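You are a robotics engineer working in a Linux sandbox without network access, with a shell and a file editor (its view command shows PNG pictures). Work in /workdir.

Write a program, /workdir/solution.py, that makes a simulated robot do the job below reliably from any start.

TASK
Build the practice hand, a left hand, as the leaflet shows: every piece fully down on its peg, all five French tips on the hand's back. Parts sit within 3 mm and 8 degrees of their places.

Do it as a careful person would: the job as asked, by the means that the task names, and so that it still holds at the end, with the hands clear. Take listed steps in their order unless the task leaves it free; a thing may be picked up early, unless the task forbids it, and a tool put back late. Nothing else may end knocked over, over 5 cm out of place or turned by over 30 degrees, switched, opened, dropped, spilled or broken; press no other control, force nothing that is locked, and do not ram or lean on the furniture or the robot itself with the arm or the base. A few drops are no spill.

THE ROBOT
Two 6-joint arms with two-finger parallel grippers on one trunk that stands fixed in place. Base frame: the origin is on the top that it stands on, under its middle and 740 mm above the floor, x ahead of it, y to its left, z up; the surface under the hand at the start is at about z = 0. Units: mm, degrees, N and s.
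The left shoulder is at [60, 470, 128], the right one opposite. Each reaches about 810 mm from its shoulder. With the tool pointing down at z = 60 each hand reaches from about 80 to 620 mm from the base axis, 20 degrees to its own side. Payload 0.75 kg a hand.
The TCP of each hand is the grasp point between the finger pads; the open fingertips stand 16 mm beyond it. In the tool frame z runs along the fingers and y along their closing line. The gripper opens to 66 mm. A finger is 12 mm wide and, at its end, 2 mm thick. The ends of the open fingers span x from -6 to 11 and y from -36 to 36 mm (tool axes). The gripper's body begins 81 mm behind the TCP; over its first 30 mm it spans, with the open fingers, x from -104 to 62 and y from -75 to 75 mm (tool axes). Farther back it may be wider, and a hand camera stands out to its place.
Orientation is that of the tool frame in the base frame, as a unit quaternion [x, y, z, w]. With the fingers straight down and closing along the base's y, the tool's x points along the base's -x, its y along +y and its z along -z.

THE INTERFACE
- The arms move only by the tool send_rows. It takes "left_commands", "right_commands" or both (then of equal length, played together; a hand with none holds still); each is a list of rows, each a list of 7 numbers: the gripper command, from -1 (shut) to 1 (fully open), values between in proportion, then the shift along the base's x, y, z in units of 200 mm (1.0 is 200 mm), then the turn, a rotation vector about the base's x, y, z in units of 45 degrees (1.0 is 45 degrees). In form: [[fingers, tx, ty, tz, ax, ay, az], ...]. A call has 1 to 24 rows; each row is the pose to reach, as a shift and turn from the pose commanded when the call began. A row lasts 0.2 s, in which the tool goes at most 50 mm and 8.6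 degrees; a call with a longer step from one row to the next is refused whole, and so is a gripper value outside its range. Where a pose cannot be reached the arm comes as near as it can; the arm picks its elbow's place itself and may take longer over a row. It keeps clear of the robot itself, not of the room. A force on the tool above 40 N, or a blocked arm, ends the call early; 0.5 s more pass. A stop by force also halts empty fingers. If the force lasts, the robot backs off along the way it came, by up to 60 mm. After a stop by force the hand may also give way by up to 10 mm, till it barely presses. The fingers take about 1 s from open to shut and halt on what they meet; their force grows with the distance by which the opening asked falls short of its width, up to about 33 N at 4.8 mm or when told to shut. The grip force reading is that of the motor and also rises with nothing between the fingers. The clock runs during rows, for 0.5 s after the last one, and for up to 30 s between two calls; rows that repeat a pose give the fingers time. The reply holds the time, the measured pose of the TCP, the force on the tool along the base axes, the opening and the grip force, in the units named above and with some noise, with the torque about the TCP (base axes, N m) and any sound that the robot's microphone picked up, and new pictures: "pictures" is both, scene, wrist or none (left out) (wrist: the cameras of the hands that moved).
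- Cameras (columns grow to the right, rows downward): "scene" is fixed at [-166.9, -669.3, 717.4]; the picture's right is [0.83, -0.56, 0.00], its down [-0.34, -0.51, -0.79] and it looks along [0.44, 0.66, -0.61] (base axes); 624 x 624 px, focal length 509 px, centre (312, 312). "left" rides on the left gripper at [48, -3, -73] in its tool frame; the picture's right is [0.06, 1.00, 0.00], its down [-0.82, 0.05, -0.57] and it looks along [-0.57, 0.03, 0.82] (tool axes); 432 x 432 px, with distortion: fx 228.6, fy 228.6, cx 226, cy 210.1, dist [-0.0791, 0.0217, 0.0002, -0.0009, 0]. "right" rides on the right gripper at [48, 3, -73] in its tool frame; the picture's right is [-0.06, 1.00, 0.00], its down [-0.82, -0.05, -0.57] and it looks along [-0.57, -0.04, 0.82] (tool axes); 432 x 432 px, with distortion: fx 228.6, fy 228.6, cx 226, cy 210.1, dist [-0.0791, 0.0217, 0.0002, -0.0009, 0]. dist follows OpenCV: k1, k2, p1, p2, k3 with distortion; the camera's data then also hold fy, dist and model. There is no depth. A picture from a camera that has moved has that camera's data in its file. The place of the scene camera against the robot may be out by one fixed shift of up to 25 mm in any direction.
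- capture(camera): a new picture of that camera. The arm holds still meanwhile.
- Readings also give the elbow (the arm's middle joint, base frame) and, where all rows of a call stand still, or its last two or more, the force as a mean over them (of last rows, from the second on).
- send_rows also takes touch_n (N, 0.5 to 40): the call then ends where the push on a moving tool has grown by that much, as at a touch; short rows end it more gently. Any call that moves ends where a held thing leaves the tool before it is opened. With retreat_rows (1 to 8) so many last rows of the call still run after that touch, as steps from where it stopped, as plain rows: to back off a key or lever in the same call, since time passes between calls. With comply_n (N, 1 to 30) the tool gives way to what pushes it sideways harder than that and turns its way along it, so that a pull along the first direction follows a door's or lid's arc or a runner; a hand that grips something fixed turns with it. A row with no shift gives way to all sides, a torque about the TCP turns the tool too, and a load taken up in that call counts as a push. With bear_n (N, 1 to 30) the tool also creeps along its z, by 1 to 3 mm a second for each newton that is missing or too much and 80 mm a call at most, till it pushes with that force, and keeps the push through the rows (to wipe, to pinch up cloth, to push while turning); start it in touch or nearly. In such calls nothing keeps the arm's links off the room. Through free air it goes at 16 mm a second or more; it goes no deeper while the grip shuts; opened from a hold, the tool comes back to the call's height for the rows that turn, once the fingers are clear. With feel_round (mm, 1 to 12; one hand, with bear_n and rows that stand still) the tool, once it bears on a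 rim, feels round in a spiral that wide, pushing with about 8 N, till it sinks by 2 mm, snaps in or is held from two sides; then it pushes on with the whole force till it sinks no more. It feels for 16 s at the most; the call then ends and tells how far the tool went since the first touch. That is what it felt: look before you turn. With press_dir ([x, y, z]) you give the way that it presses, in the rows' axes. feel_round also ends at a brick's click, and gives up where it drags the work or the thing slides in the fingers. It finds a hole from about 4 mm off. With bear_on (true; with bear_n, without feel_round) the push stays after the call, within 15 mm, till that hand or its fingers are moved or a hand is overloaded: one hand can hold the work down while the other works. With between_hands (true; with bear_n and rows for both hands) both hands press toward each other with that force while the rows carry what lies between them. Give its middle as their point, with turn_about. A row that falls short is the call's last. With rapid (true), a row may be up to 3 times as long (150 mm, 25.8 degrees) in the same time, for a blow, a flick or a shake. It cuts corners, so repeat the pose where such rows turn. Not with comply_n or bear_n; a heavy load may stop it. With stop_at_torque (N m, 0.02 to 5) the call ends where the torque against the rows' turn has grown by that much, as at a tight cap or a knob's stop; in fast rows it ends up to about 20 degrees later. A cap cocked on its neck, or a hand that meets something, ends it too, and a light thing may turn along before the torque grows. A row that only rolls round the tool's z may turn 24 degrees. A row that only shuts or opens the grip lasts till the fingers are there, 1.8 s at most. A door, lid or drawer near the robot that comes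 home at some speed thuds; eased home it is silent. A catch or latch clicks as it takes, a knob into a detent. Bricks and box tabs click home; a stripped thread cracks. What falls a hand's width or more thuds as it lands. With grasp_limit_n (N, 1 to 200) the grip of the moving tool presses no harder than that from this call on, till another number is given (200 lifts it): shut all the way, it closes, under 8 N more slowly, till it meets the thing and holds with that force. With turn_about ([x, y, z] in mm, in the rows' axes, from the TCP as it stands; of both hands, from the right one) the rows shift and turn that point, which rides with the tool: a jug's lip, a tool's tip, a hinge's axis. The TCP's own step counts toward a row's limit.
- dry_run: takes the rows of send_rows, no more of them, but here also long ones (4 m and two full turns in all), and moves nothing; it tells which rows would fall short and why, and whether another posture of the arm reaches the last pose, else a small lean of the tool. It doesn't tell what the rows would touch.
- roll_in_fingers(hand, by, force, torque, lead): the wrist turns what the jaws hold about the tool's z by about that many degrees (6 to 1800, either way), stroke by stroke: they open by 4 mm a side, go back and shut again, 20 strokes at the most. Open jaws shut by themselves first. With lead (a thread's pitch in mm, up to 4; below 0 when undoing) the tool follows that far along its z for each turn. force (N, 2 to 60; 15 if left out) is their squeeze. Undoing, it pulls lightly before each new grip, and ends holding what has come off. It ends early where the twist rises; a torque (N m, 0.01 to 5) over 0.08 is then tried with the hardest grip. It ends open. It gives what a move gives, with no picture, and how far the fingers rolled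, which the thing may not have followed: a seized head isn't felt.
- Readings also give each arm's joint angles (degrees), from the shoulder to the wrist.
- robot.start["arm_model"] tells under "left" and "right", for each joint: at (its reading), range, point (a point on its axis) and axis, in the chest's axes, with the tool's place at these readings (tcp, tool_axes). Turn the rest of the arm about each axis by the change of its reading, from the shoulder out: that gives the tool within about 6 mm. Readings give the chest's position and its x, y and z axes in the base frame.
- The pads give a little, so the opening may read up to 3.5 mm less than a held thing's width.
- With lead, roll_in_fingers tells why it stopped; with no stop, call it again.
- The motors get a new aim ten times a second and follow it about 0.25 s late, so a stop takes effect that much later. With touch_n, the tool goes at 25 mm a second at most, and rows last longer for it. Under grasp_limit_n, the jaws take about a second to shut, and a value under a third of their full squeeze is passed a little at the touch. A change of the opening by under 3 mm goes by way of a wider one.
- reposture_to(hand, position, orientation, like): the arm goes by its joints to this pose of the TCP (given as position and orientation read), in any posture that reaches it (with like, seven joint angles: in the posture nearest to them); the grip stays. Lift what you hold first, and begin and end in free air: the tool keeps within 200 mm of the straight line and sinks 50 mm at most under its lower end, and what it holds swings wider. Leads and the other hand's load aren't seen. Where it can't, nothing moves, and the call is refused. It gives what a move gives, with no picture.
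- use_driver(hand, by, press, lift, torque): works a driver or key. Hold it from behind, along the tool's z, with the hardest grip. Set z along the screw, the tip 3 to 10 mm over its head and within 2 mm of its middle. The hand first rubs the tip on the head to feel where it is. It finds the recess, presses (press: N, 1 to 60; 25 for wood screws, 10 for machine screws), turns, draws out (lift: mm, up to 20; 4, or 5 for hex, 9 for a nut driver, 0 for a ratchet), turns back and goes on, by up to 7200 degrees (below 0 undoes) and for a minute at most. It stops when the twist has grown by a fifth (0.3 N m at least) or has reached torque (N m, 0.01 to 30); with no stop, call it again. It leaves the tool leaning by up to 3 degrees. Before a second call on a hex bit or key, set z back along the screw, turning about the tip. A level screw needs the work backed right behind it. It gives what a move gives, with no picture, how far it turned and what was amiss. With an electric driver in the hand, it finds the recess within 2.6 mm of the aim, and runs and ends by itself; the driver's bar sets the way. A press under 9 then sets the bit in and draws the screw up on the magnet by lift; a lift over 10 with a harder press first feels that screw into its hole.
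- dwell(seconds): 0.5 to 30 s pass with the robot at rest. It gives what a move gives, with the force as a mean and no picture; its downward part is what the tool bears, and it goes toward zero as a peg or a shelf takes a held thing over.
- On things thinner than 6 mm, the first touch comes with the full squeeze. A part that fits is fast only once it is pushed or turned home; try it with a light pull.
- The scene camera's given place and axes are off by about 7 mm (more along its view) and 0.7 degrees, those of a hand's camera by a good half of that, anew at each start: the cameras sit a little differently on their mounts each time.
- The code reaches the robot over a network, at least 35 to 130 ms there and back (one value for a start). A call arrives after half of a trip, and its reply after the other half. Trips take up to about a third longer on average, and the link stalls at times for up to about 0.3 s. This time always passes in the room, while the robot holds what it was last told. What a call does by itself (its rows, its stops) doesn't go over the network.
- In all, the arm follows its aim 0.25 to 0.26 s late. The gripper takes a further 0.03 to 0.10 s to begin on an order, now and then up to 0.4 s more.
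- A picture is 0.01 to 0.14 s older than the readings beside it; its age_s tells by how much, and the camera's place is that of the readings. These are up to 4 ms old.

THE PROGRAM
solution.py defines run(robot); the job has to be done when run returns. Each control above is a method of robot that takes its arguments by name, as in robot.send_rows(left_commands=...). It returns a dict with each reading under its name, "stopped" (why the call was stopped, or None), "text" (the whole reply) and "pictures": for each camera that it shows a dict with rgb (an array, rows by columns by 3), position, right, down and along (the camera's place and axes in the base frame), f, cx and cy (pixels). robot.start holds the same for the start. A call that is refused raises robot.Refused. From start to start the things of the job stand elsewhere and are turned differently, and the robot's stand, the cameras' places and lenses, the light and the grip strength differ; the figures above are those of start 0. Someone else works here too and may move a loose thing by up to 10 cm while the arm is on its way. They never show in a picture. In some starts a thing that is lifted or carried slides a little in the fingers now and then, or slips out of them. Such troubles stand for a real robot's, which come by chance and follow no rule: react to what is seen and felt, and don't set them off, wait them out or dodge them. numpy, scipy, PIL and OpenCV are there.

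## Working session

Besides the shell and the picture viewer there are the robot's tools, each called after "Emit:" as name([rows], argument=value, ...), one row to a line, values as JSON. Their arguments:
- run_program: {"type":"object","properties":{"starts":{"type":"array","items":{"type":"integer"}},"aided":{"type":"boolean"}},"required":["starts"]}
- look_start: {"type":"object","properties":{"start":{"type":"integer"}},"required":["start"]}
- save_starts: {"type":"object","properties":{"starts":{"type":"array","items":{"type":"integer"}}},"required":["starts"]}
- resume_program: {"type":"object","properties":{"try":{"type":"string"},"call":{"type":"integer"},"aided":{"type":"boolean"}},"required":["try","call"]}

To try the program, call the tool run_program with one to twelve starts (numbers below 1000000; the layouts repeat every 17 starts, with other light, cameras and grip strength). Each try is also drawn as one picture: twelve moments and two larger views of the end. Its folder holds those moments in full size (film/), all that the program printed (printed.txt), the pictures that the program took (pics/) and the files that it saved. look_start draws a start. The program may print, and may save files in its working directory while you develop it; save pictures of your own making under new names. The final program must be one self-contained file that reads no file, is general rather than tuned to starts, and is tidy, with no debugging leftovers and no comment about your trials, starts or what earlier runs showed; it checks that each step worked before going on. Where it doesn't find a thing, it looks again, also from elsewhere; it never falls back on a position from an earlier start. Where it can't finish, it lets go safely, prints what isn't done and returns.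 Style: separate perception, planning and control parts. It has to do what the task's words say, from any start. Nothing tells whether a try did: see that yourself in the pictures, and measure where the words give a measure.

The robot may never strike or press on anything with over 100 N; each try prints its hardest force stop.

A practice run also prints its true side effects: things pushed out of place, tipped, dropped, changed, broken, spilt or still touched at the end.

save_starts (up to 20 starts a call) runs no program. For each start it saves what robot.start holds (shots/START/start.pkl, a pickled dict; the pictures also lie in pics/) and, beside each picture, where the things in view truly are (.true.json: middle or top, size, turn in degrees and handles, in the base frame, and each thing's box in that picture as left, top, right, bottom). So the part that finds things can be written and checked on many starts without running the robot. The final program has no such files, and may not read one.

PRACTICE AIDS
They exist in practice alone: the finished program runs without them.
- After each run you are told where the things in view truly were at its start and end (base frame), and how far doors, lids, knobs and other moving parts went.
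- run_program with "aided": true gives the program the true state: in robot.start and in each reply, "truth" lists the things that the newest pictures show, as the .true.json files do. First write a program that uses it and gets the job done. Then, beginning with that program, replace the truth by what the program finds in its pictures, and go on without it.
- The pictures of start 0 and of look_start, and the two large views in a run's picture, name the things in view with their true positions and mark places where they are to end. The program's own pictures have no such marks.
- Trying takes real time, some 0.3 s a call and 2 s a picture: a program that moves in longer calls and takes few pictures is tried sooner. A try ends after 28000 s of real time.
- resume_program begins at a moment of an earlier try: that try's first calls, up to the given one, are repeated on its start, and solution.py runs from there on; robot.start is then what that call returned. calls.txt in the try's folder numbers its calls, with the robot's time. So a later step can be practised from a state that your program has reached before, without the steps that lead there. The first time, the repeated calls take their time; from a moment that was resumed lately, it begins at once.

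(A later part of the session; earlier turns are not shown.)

```bash
cd /workdir && cat src/i_grasps.py src/n_scout.py src/h_looks.py
```

```text
# ================================================================================ planning: grasps

BACK = 38.0
GRIP_HEIGHT = {"wrist piece": 24, "cuff": 6, "palm": 48, "thumb joint": 14, "long joint": 18, "short joint": 11.5,
               "fingertip": 11, "thumb tip": 12.5}


class Grasp:
    """A pose of the tool in a piece's frame, with the jaws' edges centred on the piece at some place of it."""

    def __init__(self, kind, place, spin, tilt, cost, span=45):
        pose = place @ facing(spin, tilt) @ shift(*-PAD) @ shift(z=2.5 * (abs(tilt) > 70 * DEG))
        faces = []
        for side in (-1, 1):
            eyes = carry(pose, [PAD + (x, side * span, z) for x in (-4, 0, 4) for z in (0, -2.5)])
            way = -side * pose[None, :3, 1]
            faces.append(side * (span - min(solid.entry(eye, way)[0] for eye in eyes for solid in SHAPES[kind])))
        self.pose, self.width, self.cost = pose @ shift(y=np.mean(faces)), faces[1] - faces[0], cost
        cloud = np.pad(np.vstack([CLOUDS[kind], CORNERS[kind]]), ((0, 0), (0, 1)))
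        widths = {min(OPEN, round(self.width + extra)) for extra in (22, 14, 8) if self.width < OPEN - 7}
        self.openings = [width for width in sorted(widths, reverse=True)
                         if min(jaw_shell(width).distance(self.pose, cloud), BODY_SHELL.distance(self.pose, cloud) - 3) > 1.5]
        self.load = Shell([(HULLS[kind], inverse(self.pose))])

    def slipped(self, held):
        """The same grasp, with the piece as it now sits in the jaws."""
        grasp = copy.copy(self)
        grasp.pose, grasp.load = inverse(held.local), Shell([(HULLS[held.kind], held.local)])
        return grasp


def tilt_cost(tilt):
    return 0.4 * ((tilt - 12 * DEG) / (30 * DEG)) ** 2


@functools.lru_cache(None)
def standing_grasps(kind):
    spins = {"wrist piece": (0, 90, 180), "cuff": (0, 20, 160, 180), "palm": (0, 180)}.get(kind, (0, 15, 30, 60, 90, 120, 150, 165, 180))
    return [Grasp(kind, shift(z=GRIP_HEIGHT[kind]), spin * DEG, tilt, tilt_cost(tilt) + 1.2 * abs(np.sin(spin * DEG)))
            for spin in {way * spin % 360 for spin in spins for way in (-1, 1)}
            for tilt in np.array([-35, -20, -5, 8, 20, 32, 45]) * DEG]


def lying_grasps(kind, pose):
    """Grasps with level jaws: from the piece's top end, to stand it up, and from above, to carry it elsewhere."""
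    costs = {36: 0.3, 44: 0, 52: 0.1, 60: 0.4, 75: 0.3, 90: 0, 105: 0.3, 120: 0.6, 135: 1}
    places = [(shift(z=GRIP_HEIGHT[kind]), 45, costs)]
    if kind == "palm":
        places = [(seat @ shift(z=z), 9, {tilt: costs.get(tilt, 0.2) + 0.015 * abs(seat[0, 3]) for tilt in tilts})
                  for seat in (*KNUCKLES, THUMB_ROOT) for z, tilts in ((5, (36, 44, 52, 60)), (9.5, (70, 80, 90, 100)))]
    grasps = []
    for place, span, tilts in places:
        up = (pose @ place)[2, :3]
        spin, rise = np.arctan2(-up[1], -up[0]), np.arcsin(up[2])
        for tilt, cost in tilts.items():
            grasps += [Grasp(kind, place, spin, tilt * DEG - rise, cost, span),
                       Grasp(kind, place, spin + np.pi, rise - tilt * DEG, cost, span)]
    return grasps


def grasps_for(kind, pose):
    return [grasp for grasp in (standing_grasps(kind) if stands(pose) else lying_grasps(kind, pose)) if grasp.openings]


class Station:
    """A pose at which a piece is taken up or put down, with the way straight up from it."""

    def __init__(self, pose, rise=25.0, seat=False):
        self.pose, self.seat = pose, seat
        self.above = pose @ shift(z=rise) if seat else shift(z=rise) @ pose
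        self.known = {}

    def strains(self, space, grasps):
        """How hard the arm finds each grasp here; inf where it cannot reach."""
        if (space, *grasps) not in self.known:
            poses = np.array([grasp.pose for grasp in grasps])
            joints = space.tool.rough_readings(np.array([self.pose @ poses, self.pose @ poses @ shift(z=-BACK), self.above @ poses]))
            good = in_range(joints).all(0) & (np.ptp(joints, axis=0).max(-1) < 60 * DEG)
            unsteady = (5 if self.seat else 2) * np.maximum(0, 55 * DEG - joints[0, :, 4])
            self.known[(space, *grasps)] = np.where(good, strain(joints).max(0) + unsteady, np.inf)
        return self.known[(space, *grasps)]

    def opening(self, space, grasp):
        """The widest opening of the jaws that leaves room here, and how much; or None."""
        if (space.hand, grasp) not in self.known:
            self.known[space.hand, grasp] = None
            at, back, above = (space.tool.readings_for(pose) for pose in (
                self.pose @ grasp.pose, self.pose @ grasp.pose @ shift(z=-BACK), self.above @ grasp.pose))
            rooms = {opening: min(space.room(joints, opening) for joints in (at, (at + back) / 2, back)) for opening in grasp.openings}
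            opening = max(rooms, key=lambda width: min(rooms[width], (width - grasp.width) / 2))
            if rooms[opening] > 1.5 and min(space.room(above, grasp.width, grasp.load), space.room((at + above) / 2, grasp.width)) > 1:
                self.known[space.hand, grasp] = opening, min(rooms[opening], (opening - grasp.width) / 2)
        return self.known[space.hand, grasp]


class Transfer:
    """One arm takes a piece from one station to another."""

    def __init__(self, hand, grasp, start, end, openings, cost):
        self.hand, self.grasp, self.start, self.end, self.openings, self.cost = hand, grasp, start, end, openings, cost

    def undone(self):
        return Transfer(self.hand, self.grasp, self.end, self.start, self.openings[::-1], self.cost)


class Planner:
    """Finds the next transfer that brings a loose piece nearer to a seat, or out of the way."""

    def __init__(self, world, piece, coming=()):
        """Coming: seats that count as filled."""
        self.world, self.piece, self.kind, self.start = world, piece, piece.kind, Station(piece.pose)
        self.spaces = {hand: Space(world, hand, [piece], True, coming) for hand in HANDS}
        self.upright = grasps_for(piece.kind, np.eye(4))

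    def transfer(self, start, ends, grasps):
        """The best transfer from a station to one of some others, or None."""
        options = []
        for hand in HANDS:
            first = start.strains(self.spaces[hand], grasps) + [grasp.cost for grasp in grasps]
            for end in ends if np.isfinite(first).any() else ():
                costs = first + end.strains(self.spaces[hand], grasps)
                options += [(costs[n], hand, grasps[n], end) for n in np.flatnonzero(np.isfinite(costs))]
        best = None
        for cost, hand, grasp, end in sorted(options, key=lambda option: option[0]):
            if best and cost > best.cost:
                break
            taking = start.opening(self.spaces[hand], grasp)
            leaving = taking and end.opening(self.spaces[hand], grasp)
            if leaving:
                cost += sum(0.3 * max(0, 6 - room) for _, room in (taking, leaving))
                if not best or cost < best.cost:
                    best = Transfer(hand, grasp, start, end, (taking[0], leaving[0]), cost)
        return best

    def spots(self):
        """Free, flat places: between the arms and in front of each."""
        space, radius = self.spaces["right"], np.abs(CLOUDS[self.kind][:, :2]).max()
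        foot = np.abs(CLOUDS[self.kind][CLOUDS[self.kind][:, 2] < 2, :2]).max()
        grid = box(np.arange(-250, 140, 10), np.arange(-320, 321, 10), (0,))
        edge = abs((abs(grid[:, :2]) - np.array(BOARD_SIZE) / 2).max(1))
        studs = cdist(grid[:, :2], np.array(STUDS)[:, :2]).min(1)
        grid = carry(space.board, grid[(edge > foot + 12) & (studs > foot + 14)])
        balls = thinned(space.balls[(space.balls[:, 2] < 120) & (space.balls[:, 2] + space.balls[:, 3] > 14)], 8)
        room = (cdist(grid[:, :2], balls[:, :2]) - balls[:, 3]).min(1) - radius
        grid[:, 2] = space.floor(grid)
        for ideal in ((210, 0), (260, 190), (260, -190), (170, 80), (170, -80)):
            score = np.linalg.norm(grid[:, :2] - ideal, axis=1) - 2.5 * np.minimum(room, 55) + 1000 * (room < 16)
            yield grid[score.argmin()]

    def stopovers(self, pose):
        """For each free spot, the stations that are this pose turned about the vertical."""
        cloud = CLOUDS[self.kind] @ pose[:3, :3].T
        centred = make_pose(pose[:3, :3], -np.r_[cloud[:, :2].mean(0), cloud[:, 2].min()])
        return [[Station(shift(*spot) @ turn(2, yaw) @ centred) for yaw in np.arange(0, 360, 20) * DEG] for spot in self.spots()]

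    def rough(self, start, ends, grasps):
        """The cost of the best transfer if nothing were in the way."""
        costs = [grasp.cost for grasp in grasps]
        return min((start.strains(space, grasps) + [end.strains(space, grasps) for end in ends] + costs).min()
                   for space in self.spaces.values())

    def by_way_of(self, grasps, spots, onward_grasps, ends):
        """The cost and the first of the best two transfers that lead to one of the ends."""
        best = (np.inf, None)
        for stations in spots if onward_grasps else ():
            bounds = [self.rough(self.start, [station], grasps) + self.rough(station, ends, onward_grasps) for station in stations]
            for n in np.argsort(bounds)[:6]:
                first = bounds[n] < best[0] - 0.3 and self.transfer(self.start, [stations[n]], grasps)
                second = first and self.transfer(stations[n], ends, onward_grasps)
                if second and first.cost + second.cost < best[0]:
                    best = first.cost + second.cost, first
        return best

    def to_seat(self, seat):
        """Straight onto the seat, else to stand on a spot from which it can go there, else to lie where it can be stood up."""
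        turns, grasps = (0, np.pi) if self.kind in EITHER_WAY else (0,), grasps_for(self.kind, self.start.pose)
        seats = [Station(seat.pose @ turn(2, angle), seat.rise, seat=True) for angle in turns]
        if not grasps:
            return None
        upright = self.stopovers(np.eye(4))
        if stands(self.start.pose):
            direct = self.transfer(self.start, seats, grasps)
            if direct and direct.cost < 3:
                return direct
            cost, first = self.by_way_of(grasps, upright, grasps, seats)
            return direct if direct and direct.cost < cost + 1 else first or self.transfer(self.start, sum(upright, []), grasps)
        upending = [grasp for grasp in grasps if grasp.pose[2, 2] < -0.4]
        first = upending and self.by_way_of(upending, upright, self.upright, seats)[1]
        if upending and not (first and first.cost < 4):
            first = self.transfer(self.start, sum(upright, []), upending)
        if first and first.cost < 4:
            return first
        cost, carried = self.by_way_of(grasps, self.stopovers(self.start.pose), upending, sum(upright, [])[::2])
        return first if first and first.cost < cost + 1 else carried

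    def can_take(self):
        """Whether there is an easy grasp."""
        grasps = grasps_for(self.kind, self.start.pose)
        transfer = grasps and self.transfer(self.start, [self.start], grasps)
        return bool(transfer) and transfer.cost < 4

    def aside(self, coming):
        """To a spot that is free even when the coming seats are filled."""
        grasps = grasps_for(self.kind, self.start.pose)
        spots = Planner(self.world, self.piece, coming).stopovers(np.eye(4) if stands(self.start.pose) else self.start.pose)
        ends = [station for stations in spots for station in stations if np.linalg.norm(station.pose[:2, 3] - self.start.pose[:2, 3]) > 60]
        return self.transfer(self.start, ends, grasps) if grasps else None

    def refuge(self, hand, grasp):
        """A transfer that stands the piece, which this hand holds, on a free spot; or None."""
        space = self.spaces[hand]
        options = [(station.strains(space, [grasp])[0], station) for stations in self.stopovers(np.eye(4)) for station in stations]
        for cost, station in sorted(options, key=lambda option: option[0]):
            leaving = np.isfinite(cost) and station.opening(space, grasp)
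            if leaving:
                return Transfer(hand, grasp, self.start, station, (leaving[0], leaving[0]), cost)
        return None


SURVEY = (((100, 270), 90, 8), ((-150, 270), 150, 14), ((-150, 90), 130, 24), ((-130, -20), 60, 30), ((0, 110), 90, 5),
          ((60, -10), 90, 30), ((170, 120), 20, 28), ((180, 300), 20, 26), ((40, 400), -30, 14), ((-70, 400), 60, 6),
          ((-20, 200), 80, 30))


class Scout:
    """Moves the cameras about to find the pieces."""

    def __init__(self, robot, world, workers):
        self.robot, self.world, self.workers, self.sweeps = robot, world, workers, 0

    def alone(self, hand):
        """The worker of one hand, once the other has gone out of its way."""
        for worker in self.workers.values():
            if worker.hand != hand:
                worker.park()
        return self.workers[hand]

    def sweep(self, veer=0.0):
        """Takes pictures of the whole table with both hands."""
        for hand in HANDS:
            worker, side = self.alone(hand), -SIDE[hand]
            for (x, y), azimuth, lean in SURVEY:
                if worker.face(carry(self.world.board.pose, (x, y * side, 10)), 300, toward(veer - side * azimuth * DEG, lean * DEG), 165):
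                    worker.arm.look()

    def survey(self):
        """Finds the board, fits the cameras to it and finds everything else."""
        world = self.world
        find_board(world, world.view("scene", self.robot.start["pictures"]["scene"]))
        world.forget_views()
        for worker in sorted(self.workers.values(), key=lambda worker: -abs(worker.tool.pose[1, 3])):
            worker.travel(worker.home)
        world.view("scene", self.robot.capture(camera="scene")["pictures"]["scene"])
        self.sweep()
        for name, camera in world.cameras.items():
            world.balance[name][:] = white_balance([view.picture.image for view in world.views if view.camera is camera])
        world.check(world.views, COARSE)
        self.list_things()

    def list_things(self):
        world = self.world
        world.leaflet = find_leaflet(world, [Sight(world, view) for view in world.views])
        sights = [Sight(world, view) for view in world.views]
        world.clutter = cloth_balls(world, sights)
        add_new(world, sights)
        world.forget_views()

    def look_round(self, place, distance, count, without=()):
        """Views of a place from different sides."""
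        world, ways = self.world, []
        tallest = max([50] + [carry(piece.pose, CORNERS[piece.kind])[:, 2].max() for piece in world.loose()])
        for hand in sorted(HANDS, key=lambda hand: np.linalg.norm((SHOULDER[hand] - place)[:2]) + 1000 * (place[1] * SIDE[hand] > 120)):
            while len(ways) < count:
                worker = self.alone(hand)
                if not worker.face(place, distance + tallest - 50, unhidden(world, place, without, 38 * DEG, ways), tallest + 25):
                    break
                ways.append(unit(place - worker.arm.look().pose[:3, 3]))
        return world.views

    def take_stock(self, place, reach):
        """Brings the list of loose pieces near a place in line with the views. Returns those that are new."""
        world, views = self.world, self.world.views
        world.check(views, MEDIUM)
        sights = [Sight(world, view) for view in views]
        drop_missing(world, sights)
        added = add_new(world, sights, views, place, reach) if views else []
        world.check(views, FINE)
        keep(views)  #dbg
        world.forget_views()
        return added

    def inspect(self, piece):
        """Looks closely at a loose piece. Returns what is found in its place, if anything."""
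        place = piece.middle
        self.look_round(place, 180, 2, [piece])
        self.world.remove(piece)
        near = [found for found in self.take_stock(place, 125) if np.linalg.norm(found.middle - place) < 25]
        for found in near:
            found.inspected, found.under_way, found.failures = True, piece.under_way, piece.failures
        return near[0] if near else None

    def search(self, place):
        """Looks for a piece that went astray near a place."""
        place = np.r_[place[:2], 10]
        self.look_round(place, 300, 3)
        return self.take_stock(place, 220)

    def look_at_hand(self, stand):
        """Views of the practice hand from the robot's side and from both ends."""
        for hand in HANDS:
            worker = self.alone(hand)
            for azimuth, lean in ((15, 60), (65, 50)):
                if worker.face(carry(stand.pose, (0, 0, 150)), 260, toward(SIDE[hand] * azimuth * DEG, lean * DEG), 100, 25):
                    worker.arm.look()
        views = self.world.views
        self.world.forget_views()
        return views

    def search_everywhere(self):
        """Looks over the whole table again, from other sides."""
        self.sweeps += 1
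        self.sweep(self.sweeps * 70 * DEG)
        self.world.check(self.world.views, MEDIUM)
        sights = [Sight(self.world, view) for view in self.world.views]
        drop_missing(self.world, sights)
        add_new(self.world, sights)
        self.world.forget_views()


def strain(joints):
    """A cost that prefers easy postures."""
    _, _, elbow, roll, wrist, spin = np.moveaxis(joints, -1, 0)
    near_limits = np.maximum(0, [35 * DEG - wrist, wrist - 112 * DEG, 45 * DEG - elbow, elbow - 162 * DEG, abs(spin) - 155 * DEG])
    return abs(roll) + 0.2 * abs(spin) + 3 * near_limits.sum(0)


def viewpoints(world, space, target, distance, wish, lowest=0.0, room=15.0):
    """Postures in which the hand's camera sees a point clear of the jaws, the best first.

    wish gives a cost for the direction of view.
    """
    camera, sight, found = world.cameras[space.hand].local[:3, 3], unit((-0.14, 0, 1)), []
    for yaw, tilt in itertools.product(np.arange(0, 360, 20) * DEG, np.array([-20, -8, 5, 18, 30, 42, 54, 66]) * DEG):
        pose = facing(yaw, tilt)
        way = pose[:3, :3] @ sight
        pose[:3, 3] = target - distance * way - pose[:3, :3] @ camera
        joints = space.tool.readings_for(pose)
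        if in_range(joints) and abs(joints[3]) < 100 * DEG and pose[2, 3] > lowest:
            effort = 0.25 * np.linalg.norm(joints - space.tool.stance.joints)
            found.append((wish(way) + 0.4 * strain(joints) + effort, joints))
    return (joints for _, joints in sorted(found, key=lambda entry: entry[0]) if space.room(joints, OPEN) > room)


def toward(azimuth, lean):
    """A wish for a direction of view."""
    best = np.array([np.cos(azimuth) * np.sin(lean), np.sin(azimuth) * np.sin(lean), -np.cos(lean)])
    return lambda way: 4 * np.linalg.norm(way - best)


def unhidden(world, target, without, lean, known, hand=None):
    """A wish for a free view of a point at about this lean, far from known directions and past a hand's gripper."""
    placed = [(HULLS[thing.kind], thing.pose) for thing in world.things if thing.kind != "board" and thing not in without]
    placed += [(solid, np.eye(4)) for solid in MAST] + [(LEAFLET, world.leaflet)]
    if hand:
        tool = world.tools[hand]
        placed += [(solid, tool.pose) for solid in GRIPPER_BODY]
        placed += [(solid, tool.pose @ shift(y=side * tool.stance.opening / 2)) for side in JAWS for solid in JAWS[side]]
    shell, depths = Shell(placed), np.arange(12, 160, 6.0)[:, None]

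    def wish(way):
        gap = shell.distance(np.eye(4), np.c_[target - depths * way, 0 * depths], 12)
        apart = min([1.0] + [np.linalg.norm(np.cross(way, other)) for other in known])
        return 2.5 * abs(np.arccos(-way[2]) - lean) + 0.25 * (12 - gap) + 5 * (1 - apart)
    return wish
```

```bash
cd /workdir && cat src/a_geometry.py src/b_models.py src/e_world.py
```

```text
"""Builds the practice hand: wrist, cuff, palm, finger joints and tips, each pushed down on its peg.

Parts of this file: geometry, models, perception, planning, control, the job.
Lengths are in mm and angles in radians, unless a name says otherwise. A pose is a 4 x 4 matrix.
"""
import contextlib
import copy
import functools
import itertools

import cv2
import numpy as np
from scipy.optimize import least_squares
from scipy.spatial import ConvexHull
from scipy.spatial.distance import cdist
from scipy.spatial.transform import Rotation

# ======================================================================================== geometry

DEG = np.pi / 180
HANDS = ("left", "right")
SIDE = {"left": -1, "right": 1}
VERBOSE = [1]  #dbg
log = lambda *a, level=1: print(*a) if level <= VERBOSE[0] else None  #dbg
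keep = lambda *a: None  #dbg
tw = lambda t: ' '.join('%.1f' % v for v in t / [1, 1, 1, DEG, DEG, DEG])  #dbg


def shift(x=0.0, y=0.0, z=0.0):
    pose = np.eye(4)
    pose[:3, 3] = x, y, z
    return pose


def turn(axis, angle):
    pose = np.eye(4)
    i, j = (axis + 1) % 3, (axis + 2) % 3
    pose[i, i] = pose[j, j] = np.cos(angle)
    pose[j, i] = np.sin(angle)
    pose[i, j] = -pose[j, i]
    return pose


def make_pose(rotation, position):
    pose = np.eye(4)
    pose[:3, :3], pose[:3, 3] = rotation, position
    return pose


def inverse(pose):
    return make_pose(pose[:3, :3].T, -pose[:3, :3].T @ pose[:3, 3])


def carry(pose, points):
    return np.asarray(points, float) @ pose[:3, :3].T + pose[:3, 3]


def nudge(twist):
    """The pose of a small shift and rotation vector."""
    return make_pose(cv2.Rodrigues(np.array(twist[3:], float))[0], twist[:3])


def twist_of(pose):
    return np.r_[pose[:3, 3], Rotation.from_matrix(pose[:3, :3]).as_rotvec()]


def adjoint(pose):
    """Takes a twist in the pose's own axes to the outer frame."""
    rotation, (x, y, z) = pose[:3, :3], pose[:3, 3]
    matrix = np.zeros((6, 6))
    matrix[:3, :3] = matrix[3:, 3:] = rotation
    matrix[:3, 3:] = np.array([[0, -z, y], [z, 0, -x], [-y, x, 0]]) @ rotation
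    return matrix


def gap_between(a, b):
    """Distance and angle between two poses."""
    twist = twist_of(inverse(a) @ b)
    return np.linalg.norm(twist[:3]), np.linalg.norm(twist[3:])


def blend(a, b, share):
    twist = twist_of(inverse(a) @ b)
    return a @ nudge(twist * share)


def unit(vector):
    return np.asarray(vector, float) / max(np.linalg.norm(vector), 1e-9)


def wrap(angle, period=2 * np.pi):
    return (angle + period / 2) % period - period / 2


def yaw_of(pose):
    return np.arctan2(pose[1, 0], pose[0, 0])


def lean_of(pose):
    return np.arccos(np.clip(pose[2, 2], -1, 1))


SHOULDER = {hand: np.array([60.0, -470.0 * SIDE[hand], 128.0]) for hand in HANDS}
UPPER_ARM, FOREARM, HAND_LENGTH = (59.55, 0.0, 300.0), 300.0, 199.7
JOINT_AXES = (2, 1, 1, 2, 1, 2)


def joint_frames(hand, joints):
    """The frame behind each joint, and that of the tool."""
    links = (SHOULDER[hand], (0, 0, 0), UPPER_ARM, (0, 0, FOREARM), (0, 0, 0), (0, 0, 0))
    pose, frames = np.eye(4), []
    for link, axis, angle in zip(links, JOINT_AXES, joints):
        pose = pose @ shift(*link) @ turn(axis, angle * (SIDE[hand] if axis == 2 else 1))
        frames.append(pose)
    return frames + [pose @ shift(z=HAND_LENGTH)]


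def tool_pose(hand, joints):
    return joint_frames(hand, joints)[-1]


def joint_twists(hand, frames):
    """Column by column, the twist (base frame) that each joint gives."""
    columns = []
    for frame, axis in zip(frames, JOINT_AXES):
        direction = frame[:3, axis] * (SIDE[hand] if axis == 2 else 1)
        x, y, z = frame[:3, 3]
        a, b, c = direction
        columns.append((y * c - z * b, z * a - x * c, x * b - y * a, a, b, c))
    return np.array(columns).T


def joints_for(hand, poses):
    """Joint angles (elbow up, wrist bent down) that give one or many tool poses; nan out of reach."""
    x, y, z = np.moveaxis(poses[..., :3, 3] - poses[..., :3, 2] * HAND_LENGTH - SHOULDER[hand], -1, 0)
    upper, crook = np.hypot(UPPER_ARM[0], UPPER_ARM[2]), np.arctan2(UPPER_ARM[0], UPPER_ARM[2])
    cosine = (x * x + y * y + z * z - upper ** 2 - FOREARM ** 2) / (2 * upper * FOREARM)
    bend, swing = np.arccos(np.where(abs(cosine) > 1, np.nan, cosine)), np.arctan2(y, x)
    raised = np.arctan2(np.hypot(x, y), z) - np.arctan2(FOREARM * np.sin(bend), upper + FOREARM * np.cos(bend))
    cs, ss, cp, sp = np.cos(swing), np.sin(swing), np.cos(raised + bend), np.sin(raised + bend)
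    rest = np.einsum("ij...,...jk->ik...", [[cs * cp, ss * cp, -sp], [-ss, cs, 0 * cs], [cs * sp, ss * sp, cp]],
                     poses[..., :3, :3])
    side = SIDE[hand]
    return np.stack([side * swing, raised - crook, bend + crook, side * np.arctan2(rest[1, 2], rest[0, 2]),
                     np.arccos(np.clip(rest[2, 2], -1, 1)), side * np.arctan2(rest[2, 1], -rest[2, 0])], -1)
# ========================================================================================== models
# Every thing is a list of convex solids. A piece's origin is the middle of its socket's mouth,
# z runs up the hand, x toward the thumb, and the back of the hand faces -y.

SKIN, WHITE, PINK, GOLD, DARK, TEAL, GREY, JAW = range(8)
BOARD_SIZE, BOARD_TOP = (309.0, 659.5), 6.0
STUDS = [(x, y, 8, 3) for x in (100, 15.5, -69) for y in (118, 174, 230, 286)]
STUDS += [(-80, -141, 9, 4), (-80, -221, 9, 4), (106, -196, 12, 7), (28, -150, 12, 7)]
FINGER_PEG, THUMB_PEG, WRIST_PEG = (8.35, 5.65, 11.0), (11.2, 7.25, 12.0), (22.1, 12.05, 18.0)
KNUCKLES = [shift(x, 0, z) @ turn(1, splay * DEG)
            for x, z, splay in ((-34.5, 74, -9.3), (-12, 84, -2.7), (10.5, 88, 1.8), (33, 83, 7.7))]
THUMB_ROOT = shift(54, 0, 44) @ turn(1, 26.7 * DEG)


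class Solid:
    """A convex solid of one stuff."""

    def __init__(self, points, stuff=GREY, traced=True):
        self.points, self.stuff, self.traced = np.array(points, float), stuff, traced
        self.planes = np.unique(ConvexHull(self.points).equations.round(4), axis=0).astype(np.float32)
        self.middle = (self.points.min(0) + self.points.max(0)) / 2
        self.radius = np.linalg.norm(self.points - self.middle, axis=1).max()

    def entry(self, eye, rays):
        """How far along each ray it is entered; inf where the ray misses."""
        slope = self.planes[:, :3] @ rays.T.astype(np.float32)
        height = (self.planes[:, :3] @ eye.astype(np.float32) + self.planes[:, 3])[:, None]
        with np.errstate(divide="ignore", invalid="ignore"):
            reach = -height / slope
        near = np.where(slope < 0, reach, 0).max(0)
        far = np.where(slope >= 0, reach, np.inf).min(0)
        return np.where(near < far, near, np.inf)

    def distance(self, points):
        """A lower bound of each point's distance; below zero inside."""
        return (np.float32(points) @ self.planes[:, :3].T + self.planes[:, 3]).max(1)


def oval(a, b, z, x=0.0, y=0.0, power=2.28, count=28):
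    angles = np.arange(count) * 2 * np.pi / count
    ring = np.c_[np.cos(angles), np.sin(angles)]
    return np.c_[np.sign(ring) * abs(ring) ** (2 / power) * (a, b) + (x, y), np.full(count, z)]


def loft(rings, **style):
    return np.vstack([oval(*ring, **style) for ring in rings])


def box(xs, ys, zs):
    return np.array(list(itertools.product(xs, ys, zs)), float)


def peg(size, seat):
    width, depth, height = size
    rings = [box((inset - width / 2, width / 2 - inset), (inset - depth / 2, depth / 2 - inset), (z,))
             for inset, z in ((0, -0.5), (0, height - 2.5), (1.25, height))]
    return Solid(carry(seat, np.vstack(rings)), WHITE)


def joint_solids(rings, height, peg_size):
    return [Solid(loft(rings[:3]), SKIN), Solid(loft(rings[2:]), SKIN), peg(peg_size, shift(z=height))]


def tip_solids(rings, nail, curve):
    def patch(rows, across):
        return [(u * half, curve * (u * half) ** 2 - back + thick, z)
                for half, back, z in rows for u in across for thick in (0, 0.8)]
    return [Solid(loft(rings), SKIN), Solid(patch(nail[:3], (-1, -0.5, 0, 0.5, 1)), PINK),
            Solid(patch(nail[2:], (-1, -0.5, 0)), WHITE), Solid(patch(nail[2:], (0, 0.5, 1)), WHITE)]


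def palm_solids():
    rings = ((21.9, 17.1, 0), (31.5, 16.6, 18), (40.8, 14.9, 45), (42, 13.1, 62), (39.7, 10.7, 71), (26.7, 4.9, 77, 6.3))
    solids = [Solid(loft(rings, power=2.98, count=36), SKIN)]
    for seat in KNUCKLES:
        knuckle = loft(((9.2, 8.8, -0.2), (10.1, 11.3, -7.2), (10.2, 12.8, -17.2)))
        solids += [Solid(carry(seat, knuckle), SKIN), peg(FINGER_PEG, seat)]
    ball = loft(((11.2, 10.4, -0.3), (14.8, 14.5, -20.3), (11.8, 13.6, -35.3), (4.6, 5.2, -45.3)))
    return solids + [Solid(carry(THUMB_ROOT, ball), SKIN), peg(THUMB_PEG, THUMB_ROOT)]


def cuff_solids(count=24):
    rings = np.array([oval(33.7 - wall, 26.55 - wall, z, power=2, count=count) for wall in (0, 3) for z in (0, 12)])
    return [Solid(rings[:, [n, (n + 1) % count]].reshape(-1, 3), GOLD) for n in range(count)]


def board_solids():
    xs, ys = np.linspace(-0.5, 0.5, 5) * BOARD_SIZE[0], np.linspace(-0.5, 0.5, 9) * BOARD_SIZE[1]
    return [Solid(box(xs[i:i + 2], ys[j:j + 2], (0, BOARD_TOP)), TEAL, i in (0, 3) or j in (0, 7))
            for i in range(4) for j in range(8)]


SHAPES = {
    "board": board_solids(),
    "stand": [Solid(loft(((61.8, 61.8, 0), (61.8, 61.8, 11.3), (50, 50, 15), (30, 30, 17.8)), power=2, count=48), DARK),
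              peg(WRIST_PEG, shift(z=18))],
    "wrist piece": joint_solids(((28, 20.8, 0), (27, 20, 10.9), (26.5, 19.8, 26.1), (24.8, 17.3, 43.5)), 44, WRIST_PEG),
    "cuff": cuff_solids(),
    "palm": palm_solids(),
    "thumb joint": joint_solids(((11.5, 10.4, 0), (11.2, 10.3, 6.9), (10.95, 10.2, 16.5), (11.1, 9.85, 27.5)), 28, THUMB_PEG),
    "long joint": joint_solids(((9.35, 8.9, 0), (9.1, 8.7, 8.9), (9.05, 8.75, 21.4), (8.95, 8.55, 35.7)), 36, FINGER_PEG),
    "short joint": joint_solids(((8.7, 8.3, 0), (8.8, 8.35, 5.2), (8.6, 8.25, 12.5), (8.3, 7.8, 20.8)), 21, FINGER_PEG),
    "fingertip": tip_solids(
        ((8.1, 7.7, 0), (8.45, 7.55, 8.6), (8.1, 7.1, 15.3), (7.05, 5.9, 20.2, 0, -0.15), (5.45, 4.6, 23.2, 0, -0.25),
         (1.1, 1.2, 24.7, 0, -0.3)),
        ((3, 8, 8.3), (6.6, 8.6, 14.4), (6.9, 8.55, 23.6), (6, 8.1, 27.3), (2.6, 8.2, 31)), 0.075),
    "thumb tip": tip_solids(
        ((10.75, 9.75, 0), (11.3, 9.65, 10.2), (10.7, 8.9, 18), (9.1, 6.9, 23.8), (7, 5.35, 27.3), (1, 1, 29)),
        ((4.1, 10.1, 10.1), (8.5, 10.4, 15.6), (8.7, 10.5, 27.3), (7.5, 10.1, 31.5), (3.2, 10.1, 35.5)), 0.05),
}

NEEDED = {"wrist piece": 1, "cuff": 1, "palm": 1, "thumb joint": 1, "long joint": 4, "short joint": 4, "thumb tip": 1,
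          "fingertip": 4}
EITHER_WAY = ("wrist piece", "cuff", "thumb joint", "long joint", "short joint")
SHEET = turn(1, 30 * DEG)
LEAFLET = Solid(carry(SHEET, box((0, 8), (-216, 216), (0, 304))))
LEAFLET_BLOTS = ((159.5, 189.5, 36, 13), (-19, 24.5, 30, 11), (-131.5, 63.5, 45, 45))
MAST = [Solid(loft(((44, 44, 0), (44, 44, 45)), power=2, count=12)),
        Solid(loft(((24, 24, 45), (24, 24, 100, -5)), power=2, count=12)),
        Solid(loft(((24, 24, 100, -5), (24, 24, 470, -170)), power=2, count=12))]


def thinned(points, spacing):
    return points[np.unique(np.round(points / spacing), axis=0, return_index=True)[1]]


def skin_points(solids, spacing):
    """Points all over the solids."""
    points = []
    for solid in solids:
        for a, b, c in solid.points[ConvexHull(solid.points).simplices]:
            count = int(max(np.linalg.norm(a - b), np.linalg.norm(a - c), np.linalg.norm(b - c)) / spacing) + 1
            points += [(a * i + b * j + c * (count - i - j)) / count for i in range(count + 1) for j in range(count + 1 - i)]
    return thinned(np.array(points), spacing)


CLOUDS = {kind: skin_points(solids, {"stand": 14, "palm": 7, "wrist piece": 8}.get(kind, 5))
          for kind, solids in SHAPES.items() if kind != "board"}
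CORNERS = {kind: np.vstack([solid.points for solid in solids]) for kind, solids in SHAPES.items()}
HULLS = {kind: Solid(thinned(cloud, 7)) for kind, cloud in CLOUDS.items()}
MIDDLES = {kind: cloud.mean(0) for kind, cloud in CLOUDS.items()}
CORES = {kind: np.vstack([0.65 * thinned(solid.points, 6) + 0.35 * solid.middle
                          for solid in SHAPES[kind] if solid.stuff in (SKIN, GOLD)]) for kind in NEEDED}


def floor_under(board, points, rim=0.0):
    """The height of the board or the table at these points."""
    return BOARD_TOP * (abs(carry(inverse(board), points)[..., :2]) < np.array(BOARD_SIZE) / 2 + rim).all(-1)


def stands(pose):
    return lean_of(pose) < 30 * DEG


OPEN = 66.0
PAD = np.array([3.6, 0, 16.8])
JAW_RINGS = ((-1.3, 8.6, 0.05, 1.7, 16.8), (-19.6, 19.1, 5.15, 24.6, -35))


def jaw_solids(side):
    """The wedge of one finger and the carriage behind it, from the plane in which the tips meet."""
    wedge = np.vstack([box((x0, x1), (side * y0, side * y1), (z,)) for x0, x1, y0, y1, z in JAW_RINGS])
    root = np.vstack([box((-21, 21), (side * 4.5, side * 48), (-38,)), box((-31, 25), (side * 6.5, side * 48), (-75,))])
    return [Solid(wedge, JAW), Solid(root, JAW, False)]


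JAWS = {side: jaw_solids(side) for side in (-1, 1)}


def shot_pose(shot):
    return make_pose(Rotation.from_matrix(np.c_[shot["right"], shot["down"], shot["along"]]).as_matrix(), shot["position"])


def read_pose(reply, hand):
    return make_pose(Rotation.from_quat(reply[hand + "_orientation"]).as_matrix(), reply[hand + "_position"])


def read_joints(reply, hand):
    return np.delete(reply[hand + "_joint angles"], 2) * DEG


COARSE = ((40, 16), (30, 10), (20, 6), (12, 3), (7, 1.5), (4, 0.8), (3, 0.5))
MEDIUM = ((12, 5), (8, 2.5), (5, 1.2), (3, 0.6), (2, 0.5))
FINE = ((5, 2), (3, 1), (2, 0.5), (2, 0.5))
FINGER_PLAY = spread(0.3, 0.25, 0.7, 2.5)
PLAYS = {"wrist piece": spread(0.3, 0.15, 0.25, 1.3), "palm": spread(0.3, 0.15, 0.25, 1.3), "cuff": spread(1.5, 0.4, 1, 3)}


class World:
    """What is believed of the robot and of the things, and how pictures correct it."""

    def __init__(self, start):
        self.belief = Belief()
        self.tools = {hand: Tool(self.belief, hand, read_joints(start, hand), start[hand + "_gripper_width"]) for hand in HANDS}
        self.cameras = {"scene": Frame(self.belief, None, shot_pose(start["pictures"]["scene"]), spread(17, 20, 0.7, 0.7))}
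        for hand in HANDS:
            mount = inverse(read_pose(start, hand)) @ shot_pose(start["pictures"][hand])
            self.cameras[hand] = Frame(self.belief, self.tools[hand], mount, spread(4, 5, 0.35, 0.35))
        self.balance = {name: white_balance([shot["rgb"]]) for name, shot in start["pictures"].items()}
        self.things, self.views, self.old_stances = [], [], []
        self.board = self.stand = self.leaflet = None
        self.clutter = np.zeros((0, 4))

    def add(self, kind, parent, pose, deviations):
        self.things.append(Thing(self.belief, kind, parent, pose, deviations))
        return self.things[-1]

    def remove(self, thing):
        self.things.remove(thing)
        self.belief.release(thing.slot)

    def loose(self):
        return [thing for thing in self.things if thing.kind in NEEDED and not thing.parent]

    def rattle(self, share):
        """Allows for the stand sliding, and the pieces on it moving by a share of their play."""
        self.stand.loosen(share * spread(0.3, 0, 0, 0.5))
        for thing in self.things:
            if thing.kind in NEEDED and isinstance(thing.parent, Thing):
                thing.rattle(PLAYS.get(thing.kind, FINGER_PLAY), share)

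    def open_table(self, points):
        """Whether points lie on the table, and not under the leaflet, on an arm's foot or on a cloth."""
        x, y, _ = np.moveaxis(carry(inverse(self.leaflet), points), -1, 0)
        free = (abs(x + 183) < 340) & (abs(points[..., 1]) < 530) & ~((x > 0) & (abs(y) < 220))
        for a, b, _, radius in [(*SHOULDER[hand], 105) for hand in HANDS] + list(self.clutter):
            free &= np.hypot(points[..., 0] - a, points[..., 1] - b) > radius
        return free

    def note(self, hand, joints, opening):
        """Takes in an arm's newest readings."""
        tool = self.tools[hand]
        self.old_stances.append(tool.moved(joints, opening))
        used = [stance for view in self.views for stance in view.stances.values()]
        for stance in [stance for stance in self.old_stances if stance not in used]:
            self.old_stances.remove(stance)
            self.belief.release(stance.slot)

    def view(self, name, shot):
        """Keeps a new picture until forget_views."""
        stances = {hand: tool.stance for hand, tool in self.tools.items()}
        self.views.append(View(Picture(shot, self.balance[name]), self.cameras[name], stances))
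        return self.views[-1]

    def forget_views(self):
        self.views = []

    def arrange(self, view):
        """Things and jaws in a view: solids and pose in the camera's axes, and that pose's twist for each unknown."""
        camera, camera_slopes = view.camera.locate(view.stances)
        back = inverse(camera)
        located = {thing: (thing.solids, *thing.locate(view.stances)) for thing in self.things}
        for hand, tool in self.tools.items():
            pose, slopes = tool.locate(view.stances)
            for side, solids in JAWS.items():
                located[hand, side] = solids, pose @ shift(y=side * view.stances[hand].opening / 2), slopes
        into_camera = adjoint(back)
        return ({key: (solids, back @ pose) for key, (solids, pose, _) in located.items()},
                {key: into_camera @ (slopes - camera_slopes) for key, (_, _, slopes) in located.items()})

    def check(self, views, stages):
        """Fits all things and jaws to the views."""
        self.fit(views, [*self.things, *itertools.product(HANDS, JAWS)], stages)

    def fit(self, views, wanted, stages):
        """Corrects the belief till the outlines of the wanted things lie on the edges in the views."""
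        def measure(stage):
            reach, slack = stage
            count = len(self.belief.mean)
            left, right, pull = [np.zeros((1, count))], [np.zeros((1, count))], np.zeros(count)
            for view in views:
                scene, slopes = self.arrange(view)
                view.edges = trace(view.picture, scene, wanted, reach)
                for key, edges in view.edges.items():
                    middle = edges.points.mean(0)
                    size = max(np.linalg.norm(edges.points - middle, axis=1).mean(), 5)
                    weight, push = blurred(*edges.equations(slack), shift(*middle), size, slack)
                    trust = soft(edges.agreement(2 * slack), 0.3, 0.06)
                    left.append(slopes[key])
                    right.append(trust * weight @ slopes[key])
                    pull += trust * push @ slopes[key]
            return np.vstack(left).T @ np.vstack(right), pull
        self.belief.settle(measure, stages)
```

```bash
cd /workdir && cat dev/dbg.py dev/mk.sh dev/seg.sh dev/t32.py; tail -20 runs/024_start12/printed.txt; tail -20 runs/024_start12/full.txt
```

```text
import numpy as np, cv2, pickle, re
from lib import *
NAMES={'long finger joint':'long joint','short finger joint':'short joint','fingertip':'fingertip','thumb joint':'thumb joint','thumb tip':'thumb tip','wrist piece':'wrist piece','palm piece':'palm','gold cuff':'cuff'}
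def overlay(view,scale=2,edges=None):
    pic=view.picture
    im=cv2.resize(pic.image[...,::-1],None,fx=scale,fy=scale,interpolation=cv2.INTER_CUBIC)
    for e in (view.edges if edges is None else edges).values():
        xy=e.points[:,:2]/e.points[:,2:]
        for a,b,w in zip((pic.pixels(xy)+.5)*scale-.5,(pic.pixels(xy+e.normals*e.offsets[:,None]*e.pixel)+.5)*scale-.5,e.quality):
            if w>.2: cv2.line(im,tuple(a.round().astype(int)),tuple(b.round().astype(int)),(0,0,255))
            cv2.circle(im,tuple(a.round().astype(int)),1 if scale>1.6 else 0,(0,255,0) if w>.2 else (255,0,0),-1)
    return im
def tile(ims,n):
    h=max(i.shape[0] for i in ims); w=max(i.shape[1] for i in ims)
    ims=[cv2.copyMakeBorder(i,0,h-i.shape[0],0,w-i.shape[1],0) for i in ims]
    while len(ims)%n: ims.append(np.zeros_like(ims[0]))
    return np.vstack([np.hstack(ims[i:i+n]) for i in range(0,len(ims),n)])
def truth_pose(t):
    k=NAMES[t['name']]
    return k,shift(*t['centre'][:2],t['foot_top_z'][0])@turn(2,t['yaw']*DEG)@shift(-9.7 if k=='palm' else 0)
def tw(T): return (twist_of(T)/[1,1,1,DEG,DEG,DEG]).round(2)
np.set_printoptions(linewidth=200,suppress=True)
import copy, time
class Spy:
    """counts calls, so that a state can be saved for resume_program"""
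    def __init__(s,robot,n=0): s.robot=robot; s.start=robot.start; s.n=n; s.Refused=robot.Refused; s.truth=robot.start.get('truth'); s.clock=robot.start.get('clock'); s.shots=[]
    def __getattr__(s,k):
        if k.startswith('__') or k=='robot': raise AttributeError(k)
        f=getattr(s.robot,k)
        def g(**a):
            s.n+=1; r=f(**a); s.truth=r.get('truth') or s.truth; s.clock=r.get('clock',s.clock)
            t=r.get('text','')
            for m in re.findall(r'[^\n]*(?:sound|heard|thud|click)[^\n]*',t): _log('    SOUND',m[:120],level=3)
            if r.get('stopped'): _log('    TOUCH' if 'as much as was asked' in r['stopped'] else '    STOP',r['stopped'][:160],level=3)
            return r
        return g
    def __getstate__(s): return dict(n=s.n)
    def __setstate__(s,d): s.__dict__.update(d)
def _thing_get(s): return {k:v for k,v in s.__dict__.items() if k!='solids'}
def _thing_set(s,d): s.__dict__.update(d); s.solids=SHAPES[d['kind']]
Thing.__getstate__=_thing_get; Thing.__setstate__=_thing_set
def _arm_get(s): return {k:({a:b for a,b in v.items() if a!='pictures'} if k=='reply' else v) for k,v in s.__dict__.items()}
Arm.__getstate__=_arm_get
def save(spy,*state): pickle.dump((spy,*state),open(f'state{spy.n}.pkl','wb')); print('saved state',spy.n)
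def restore(robot,path):
    spy,*state=pickle.load(open(path,'rb')); spy.__init__(robot,spy.n); return (spy,*state)
import lib,traceback,os
COUNT=[0]
def _keep(views):
    COUNT[0]+=1
    if views: cv2.imwrite(f'v{COUNT[0]:03d}.jpg',tile([overlay(v,1.5) for v in views],min(3,len(views))))
lib.keep=_keep
def _log(*a,level=1):
    line=' '.join(map(str,a)); open('full.txt','a').write(f'[{COUNT[0]}] '+line+'\n')
    if level<=lib.VERBOSE[0]: print(f'[{COUNT[0]}]',line)
lib.log=_log
def from_survey(robot,path):
    spy,world,workers=restore(robot,path); world.leaflet=None
    job=Job.__new__(Job); job.world,job.workers=world,workers; job.scout=Scout(spy,world,workers)
    job.scout.list_things(); job.steps=leaflet_steps(world.stand); return spy,job
class OutOfTime(BaseException): pass
def drive(g,limit=2700):
    def run(robot):
        lib.VERBOSE[0]=0
        spy=Spy(robot); spy.limit=limit; job=Job(spy); advance=Job.advance; n=[0]
        def adv(self,seat):
            n[0]+=1; _log('STATE',n[0],round(spy.clock),spy.n,level=3); pickle.dump((spy,job),open(f'adv{n[0]}.pkl','wb'))
            if spy.clock>limit: raise OutOfTime
            try: return advance(self,seat)
            except Trouble: raise
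            except Exception:
                _log('BUG',traceback.format_exc()[-700:],level=3); raise Trouble('bug')
        Job.advance=adv
        try: job.build()
        except BaseException as e:
            _log('BUG',traceback.format_exc()[-700:],level=3); print('ended by',type(e).__name__)
        job.finish(); pickle.dump((spy,job),open('end.pkl','wb')); print('cpu',round(time.process_time()))
    g['run']=run
#!/bin/bash
# concatenates the source parts
cd /workdir; cat src/[a-y]_*.py > dev/lib.py
#!/bin/bash
# seg.sh run from to : log lines between two picture counts
awk -v a=$2 -v b=$3 '{n=substr($1,2)+0} /^\[/ && n>=a && n<=b' /workdir/runs/$1/full.txt | grep -v -e INCH -e STATE | sed -e 's/ STOP.*as much as was asked.*/ T/' -e 's/ TOUCH.*/ T/' -e 's/  */ /g' | awk '{k=$1; $1=""; if(k!=p){printf "\n%s",k; p=k}; printf "%s |",$0}' | cut -c1-${4:-330}; echo
import sys; sys.path.insert(0,'/workdir/dev')
from dbg import *
spy,job=pickle.load(open('/workdir/runs/023_start0/adv6.pkl','rb')); w=job.world
piece=[p for p in w.loose() if p.kind=='palm'][0]
print(piece.pose.round(2), w.board.pose[:3,3], w.leaflet[:3,3])
P=Planner(w,piece); gs=grasps_for('palm',piece.pose); print(len(gs))
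sp=P.spaces['right']; st=P.start.strains(sp,gs)
for g,s in zip(gs,st):
    T=piece.pose@g.pose; q=sp.tool.readings_for(T)
    if np.isfinite(s) and s<3: print(carry(g.pose,PAD).round(),T[:3,2].round(2),T[:3,0].round(2),round(s,1),(q/DEG).round(),g.openings,round(sp.shell_room(jaw_shell(g.openings[0]),T)),round(sp.shell_room(BODY_SHELL,T)),round(sp.walls(carry(T,BODY_SHELL.points)).min()),P.start.opening(sp,g))
print([(round(g.width,1),g.openings) for g in lying_grasps('palm',piece.pose)[-6:]])
t=time.process_time(); tr=P.to_seat(job.seats[2]); print(tr and (tr.hand,tr.cost,carry(tr.grasp.pose,PAD).round(),tr.end.pose[:3,3].round()),time.process_time()-t)
ended by Trouble
Not done: the whole hand
cpu 235
  File "/workdir/dev/lib.py", line 2362, in build
    self.scout.survey()
    ~~~~~~~~~~~~~~~~~^^
  File "/workdir/dev/lib.py", line 2095, in survey
    self.sweep()
    ~~~~~~~~~~^^
  File "/workdir/dev/lib.py", line 2082, in sweep
    worker, side = self.alone(hand), -SIDE[hand]
                   ~~~~~~~~~~^^^^^^
  File "/workdir/dev/lib.py", line 2076, in alone
    worker.park()
    ~~~~~~~~~~~^^
  File "/workdir/dev/lib.py", line 1852, in park
    self.go(self.home)
    ~~~~~~~^^^^^^^^^^^
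  File "/workdir/dev/lib.py", line 1849, in go
    raise Trouble(f"the {self.hand} arm finds no way")
lib.Trouble: the right arm finds no way

[0]     no way [ 64.  48.  16.   0. 117.  64.] [ 13. -26. 103.  -0. 103.  13.] [-100, 57]
```

```bash
cd /workdir && dev/seg.sh 024_start34 28 41 400; dev/seg.sh 024_start17 26 40 300; ls runs/024_start34 | head -30; cat dev/pick.py
```

```text
[28] hold -0.2 0.2 0.7 -1.7 -0.5 -0.3 | held 0.63 |
[29] askew 0.4 -0.2 0.2 24.9 -3.4 3.4 0.0 | askew 0.4 -0.2 0.2 24.9 -3.4 3.4 0.0 | -0.16 0.23 21.9 | -0.06 -0.49 8.8 | -0.72 -0.95 3.5 | -0.48 -0.40 2.0 | 0.08 0.17 0.6 | down -0.4 -0.4 -1.4 0.2 -0.7 -0.1 | palm 270 60 22209 0.75 | palm 90 0 19537 0.21 | palm 270 240 17288 0.08 | palm 90 192 17276 0.12 |
[30] MOVE palm palm [ 238. -262. 21.] False right 1.6 True |
[31] seen 0.74 | -0.34 -0.01 24.2 | -0.62 -0.22 9.6 | 0.08 -0.55 5.0 | -0.31 -0.34 1.9 |
[32] seen 0.67 | -0.41 -0.48 13.9 | -0.40 -0.93 4.6 | 0.28 0.45 1.5 | -0.38 0.51 0.8 | grasp -0.4 0.5 0.8 0.0 0.0 -0.1 | width 7.7 of 8.4 |
[33] seen 0.58 | held 0.27 0.34 0.46 0.62 0.17 0.61 0.15 0.19 0.11 0.11 0.02 -0.05 -0.03 -0.06 -0.06 |
[34] hold -0.4 -0.0 1.0 0.5 -14.9 0.8 | STOP stopped in row 10 (right hand): the held thing left the tool; the commanded pose is now the measured one | TROUBLE the right arm was stopped: stopped in row 10 (right hand): the held thing left the tool; the commanded pose is now the measured one [ 261. -157. 223.] | palm 270 56 12062 0.81 | palm 90 0 10509 0.26 | palm 90 192 9674 0.18 | palm 270 240 95
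[35] palm 270 56 22763 0.72 | palm 90 0 19760 0.17 | palm 90 192 18320 0.14 | palm 270 240 18103 0.09 |
[36] MOVE palm palm [ 253. -227. 21.] False right 1.7 True |
[37] seen 0.67 | -0.08 -0.78 24.8 | -1.30 0.11 11.7 | -0.42 0.15 3.0 |
[38] seen 0.62 | -0.58 0.33 14.9 | 0.05 0.17 8.1 | -0.05 0.71 1.2 | grasp -0.1 0.7 1.2 -0.0 -0.5 -0.4 | width 7.7 of 8.4 |
[39] seen 0.58 | held 0.29 0.44 0.44 0.57 0.20 0.55 0.20 0.15 0.10 0.06 0.02 -0.06 -0.01 -0.06 -0.06 |
[40] hold -0.7 -0.0 1.2 -0.7 -14.4 -0.3 | STOP stopped in row 9 (right hand): the held thing left the tool; the commanded pose is now the measured one | TROUBLE the right arm was stopped: stopped in row 9 (right hand): the held thing left the tool; the commanded pose is now the measured one [ 244. -236. 127.] | short [ 7. 0. -1. -4. 3. 7.] [ 78. -65. 141. -20. 81. 37.] clock: 411.0 | TROUBLE2 the 
[41] NOPLAN palm [ 212. -347. 18.] | thumb tip None 96 1701 0.79 |


[26] seen 0.66 | held 0.68 |
[27] hold 0.1 0.2 1.4 -1.3 -0.5 -0.3 | held 0.61 |
[28] askew 4.5 -0.7 0.1 24.4 -0.6 -0.6 0.3 | askew 0.3 -1.4 0.3 24.7 -2.6 3.3 0.0 | -1.44 0.28 21.7 | 1.61 1.82 9.5 | 0.34 0.60 4.5 | -0.66 -0.26 0.9 | down 0.2 -0.2 -1.6 0.3 0.0 -0.2 | palm 270 60 22888 0.73 | palm 90 0 20059 0.20 | palm 90 192 17894 0.11 | palm 270 240 17821 0.08 |
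[29] MOVE palm palm [ 239. -261. 21.] False right 1.5 True |
[30] seen 0.75 | -0.78 0.66 24.6 | -0.91 0.72 9.3 | -0.39 0.51 5.2 | 0.10 0.11 0.3 |
[31] seen 0.66 | 0.14 0.19 12.2 | 0.29 0.06 6.3 | -0.47 -0.12 1.8 | -0.46 -0.07 1.7 | 0.08 -0.23 0.0 | grasp 0.1 -0.2 0.0 0.0 -0.7 0.3 | width 7.6 of 8.4 |
[32] seen 0.63 | held 0.68 |
[33] hold 0.0 -0.0 -0.1 0.3 -1.2 0.6 | held 0.75 |
[34] askew 0.8 -2.8 1.6 24.7 0.3 -2.7 -3.4 | askew 0.8 -2.8 1.6 24.7 0.3 -2.7 -3.4 | -2.80 1.60 21.7 | -0.20 1.37 8.8 | -0.49 0.63 3.2 | -0.10 0.00 1.9 | 0.11 -0.00 1.4 | T | down 1.1 -0.7 0.3 -0.2 -1.2 -0.3 | palm None 260 10713 0.86 |
[35] MOVE palm palm [ 10. -162. 45.] True left 0.3 seat |
[36] seen 0.77 | -2.03 0.09 29.1 | -1.10 0.54 13.0 | -2.93 -0.70 8.5 | -0.05 -0.66 2.5 |
[37] seen 0.70 | -0.08 -0.44 14.1 | -0.06 -0.18 6.6 | 0.16 -0.19 2.5 | 0.36 -0.34 -0.3 | grasp 0.4 -0.3 -0.3 0.2 0.4 0.3 | width 25.5 of 29.4 |
[38] seen 0.56 | held 0.58 |
[39] hold -1.4 -0.2 -1.7 0.6 -0.0 0.6 | held 0.69 |
[40] askew 1.3 0.5 4.8 47.2 -1.2 1.5 -1.0 | askew 1.3 0.5 4.8 47.2 -1.2 1.5 -1.0 | 0.54 4.77 17.2 | 1.57 -0.91 11.6 | -0.14 0.09 4.9 | -0.18 0.42 3.3 |

adv1.pkl
adv10.pkl
adv11.pkl
adv12.pkl
adv13.pkl
adv14.pkl
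adv15.pkl
adv16.pkl
adv17.pkl
adv18.pkl
adv19.pkl
adv2.pkl
adv20.pkl
adv21.pkl
adv22.pkl
adv23.pkl
adv24.pkl
adv25.pkl
adv26.pkl
adv3.pkl
adv4.pkl
adv5.pkl
adv6.pkl
adv7.pkl
adv8.pkl
adv9.pkl
calls.txt
end.pkl
film
film.png
import sys,cv2,numpy as np
# pick.py run n1 n2 ... [-s scale] [-c cols] : stacks overlays into /tmp/p.jpg
a=sys.argv[1:]; s=1.0; c=1
if '-s' in a: i=a.index('-s'); s=float(a[i+1]); del a[i:i+2]
if '-c' in a: i=a.index('-c'); c=int(a[i+1]); del a[i:i+2]
ims=[]
for n in a[1:]:
    im=cv2.imread(f'/workdir/runs/{a[0]}/v{int(n):03d}.jpg'); im=cv2.resize(im,None,fx=s,fy=s,interpolation=cv2.INTER_AREA); cv2.putText(im,n,(5,22),0,.8,(0,255,255),2); ims.append(im)
h=max(i.shape[0] for i in ims); w=max(i.shape[1] for i in ims)
ims=[cv2.copyMakeBorder(i,0,h-i.shape[0],0,w-i.shape[1],0) for i in ims]
while len(ims)%c: ims.append(np.zeros_like(ims[0]))
cv2.imwrite('/tmp/p.jpg',np.vstack([np.hstack(ims[i:i+c]) for i in range(0,len(ims),c)]))
```

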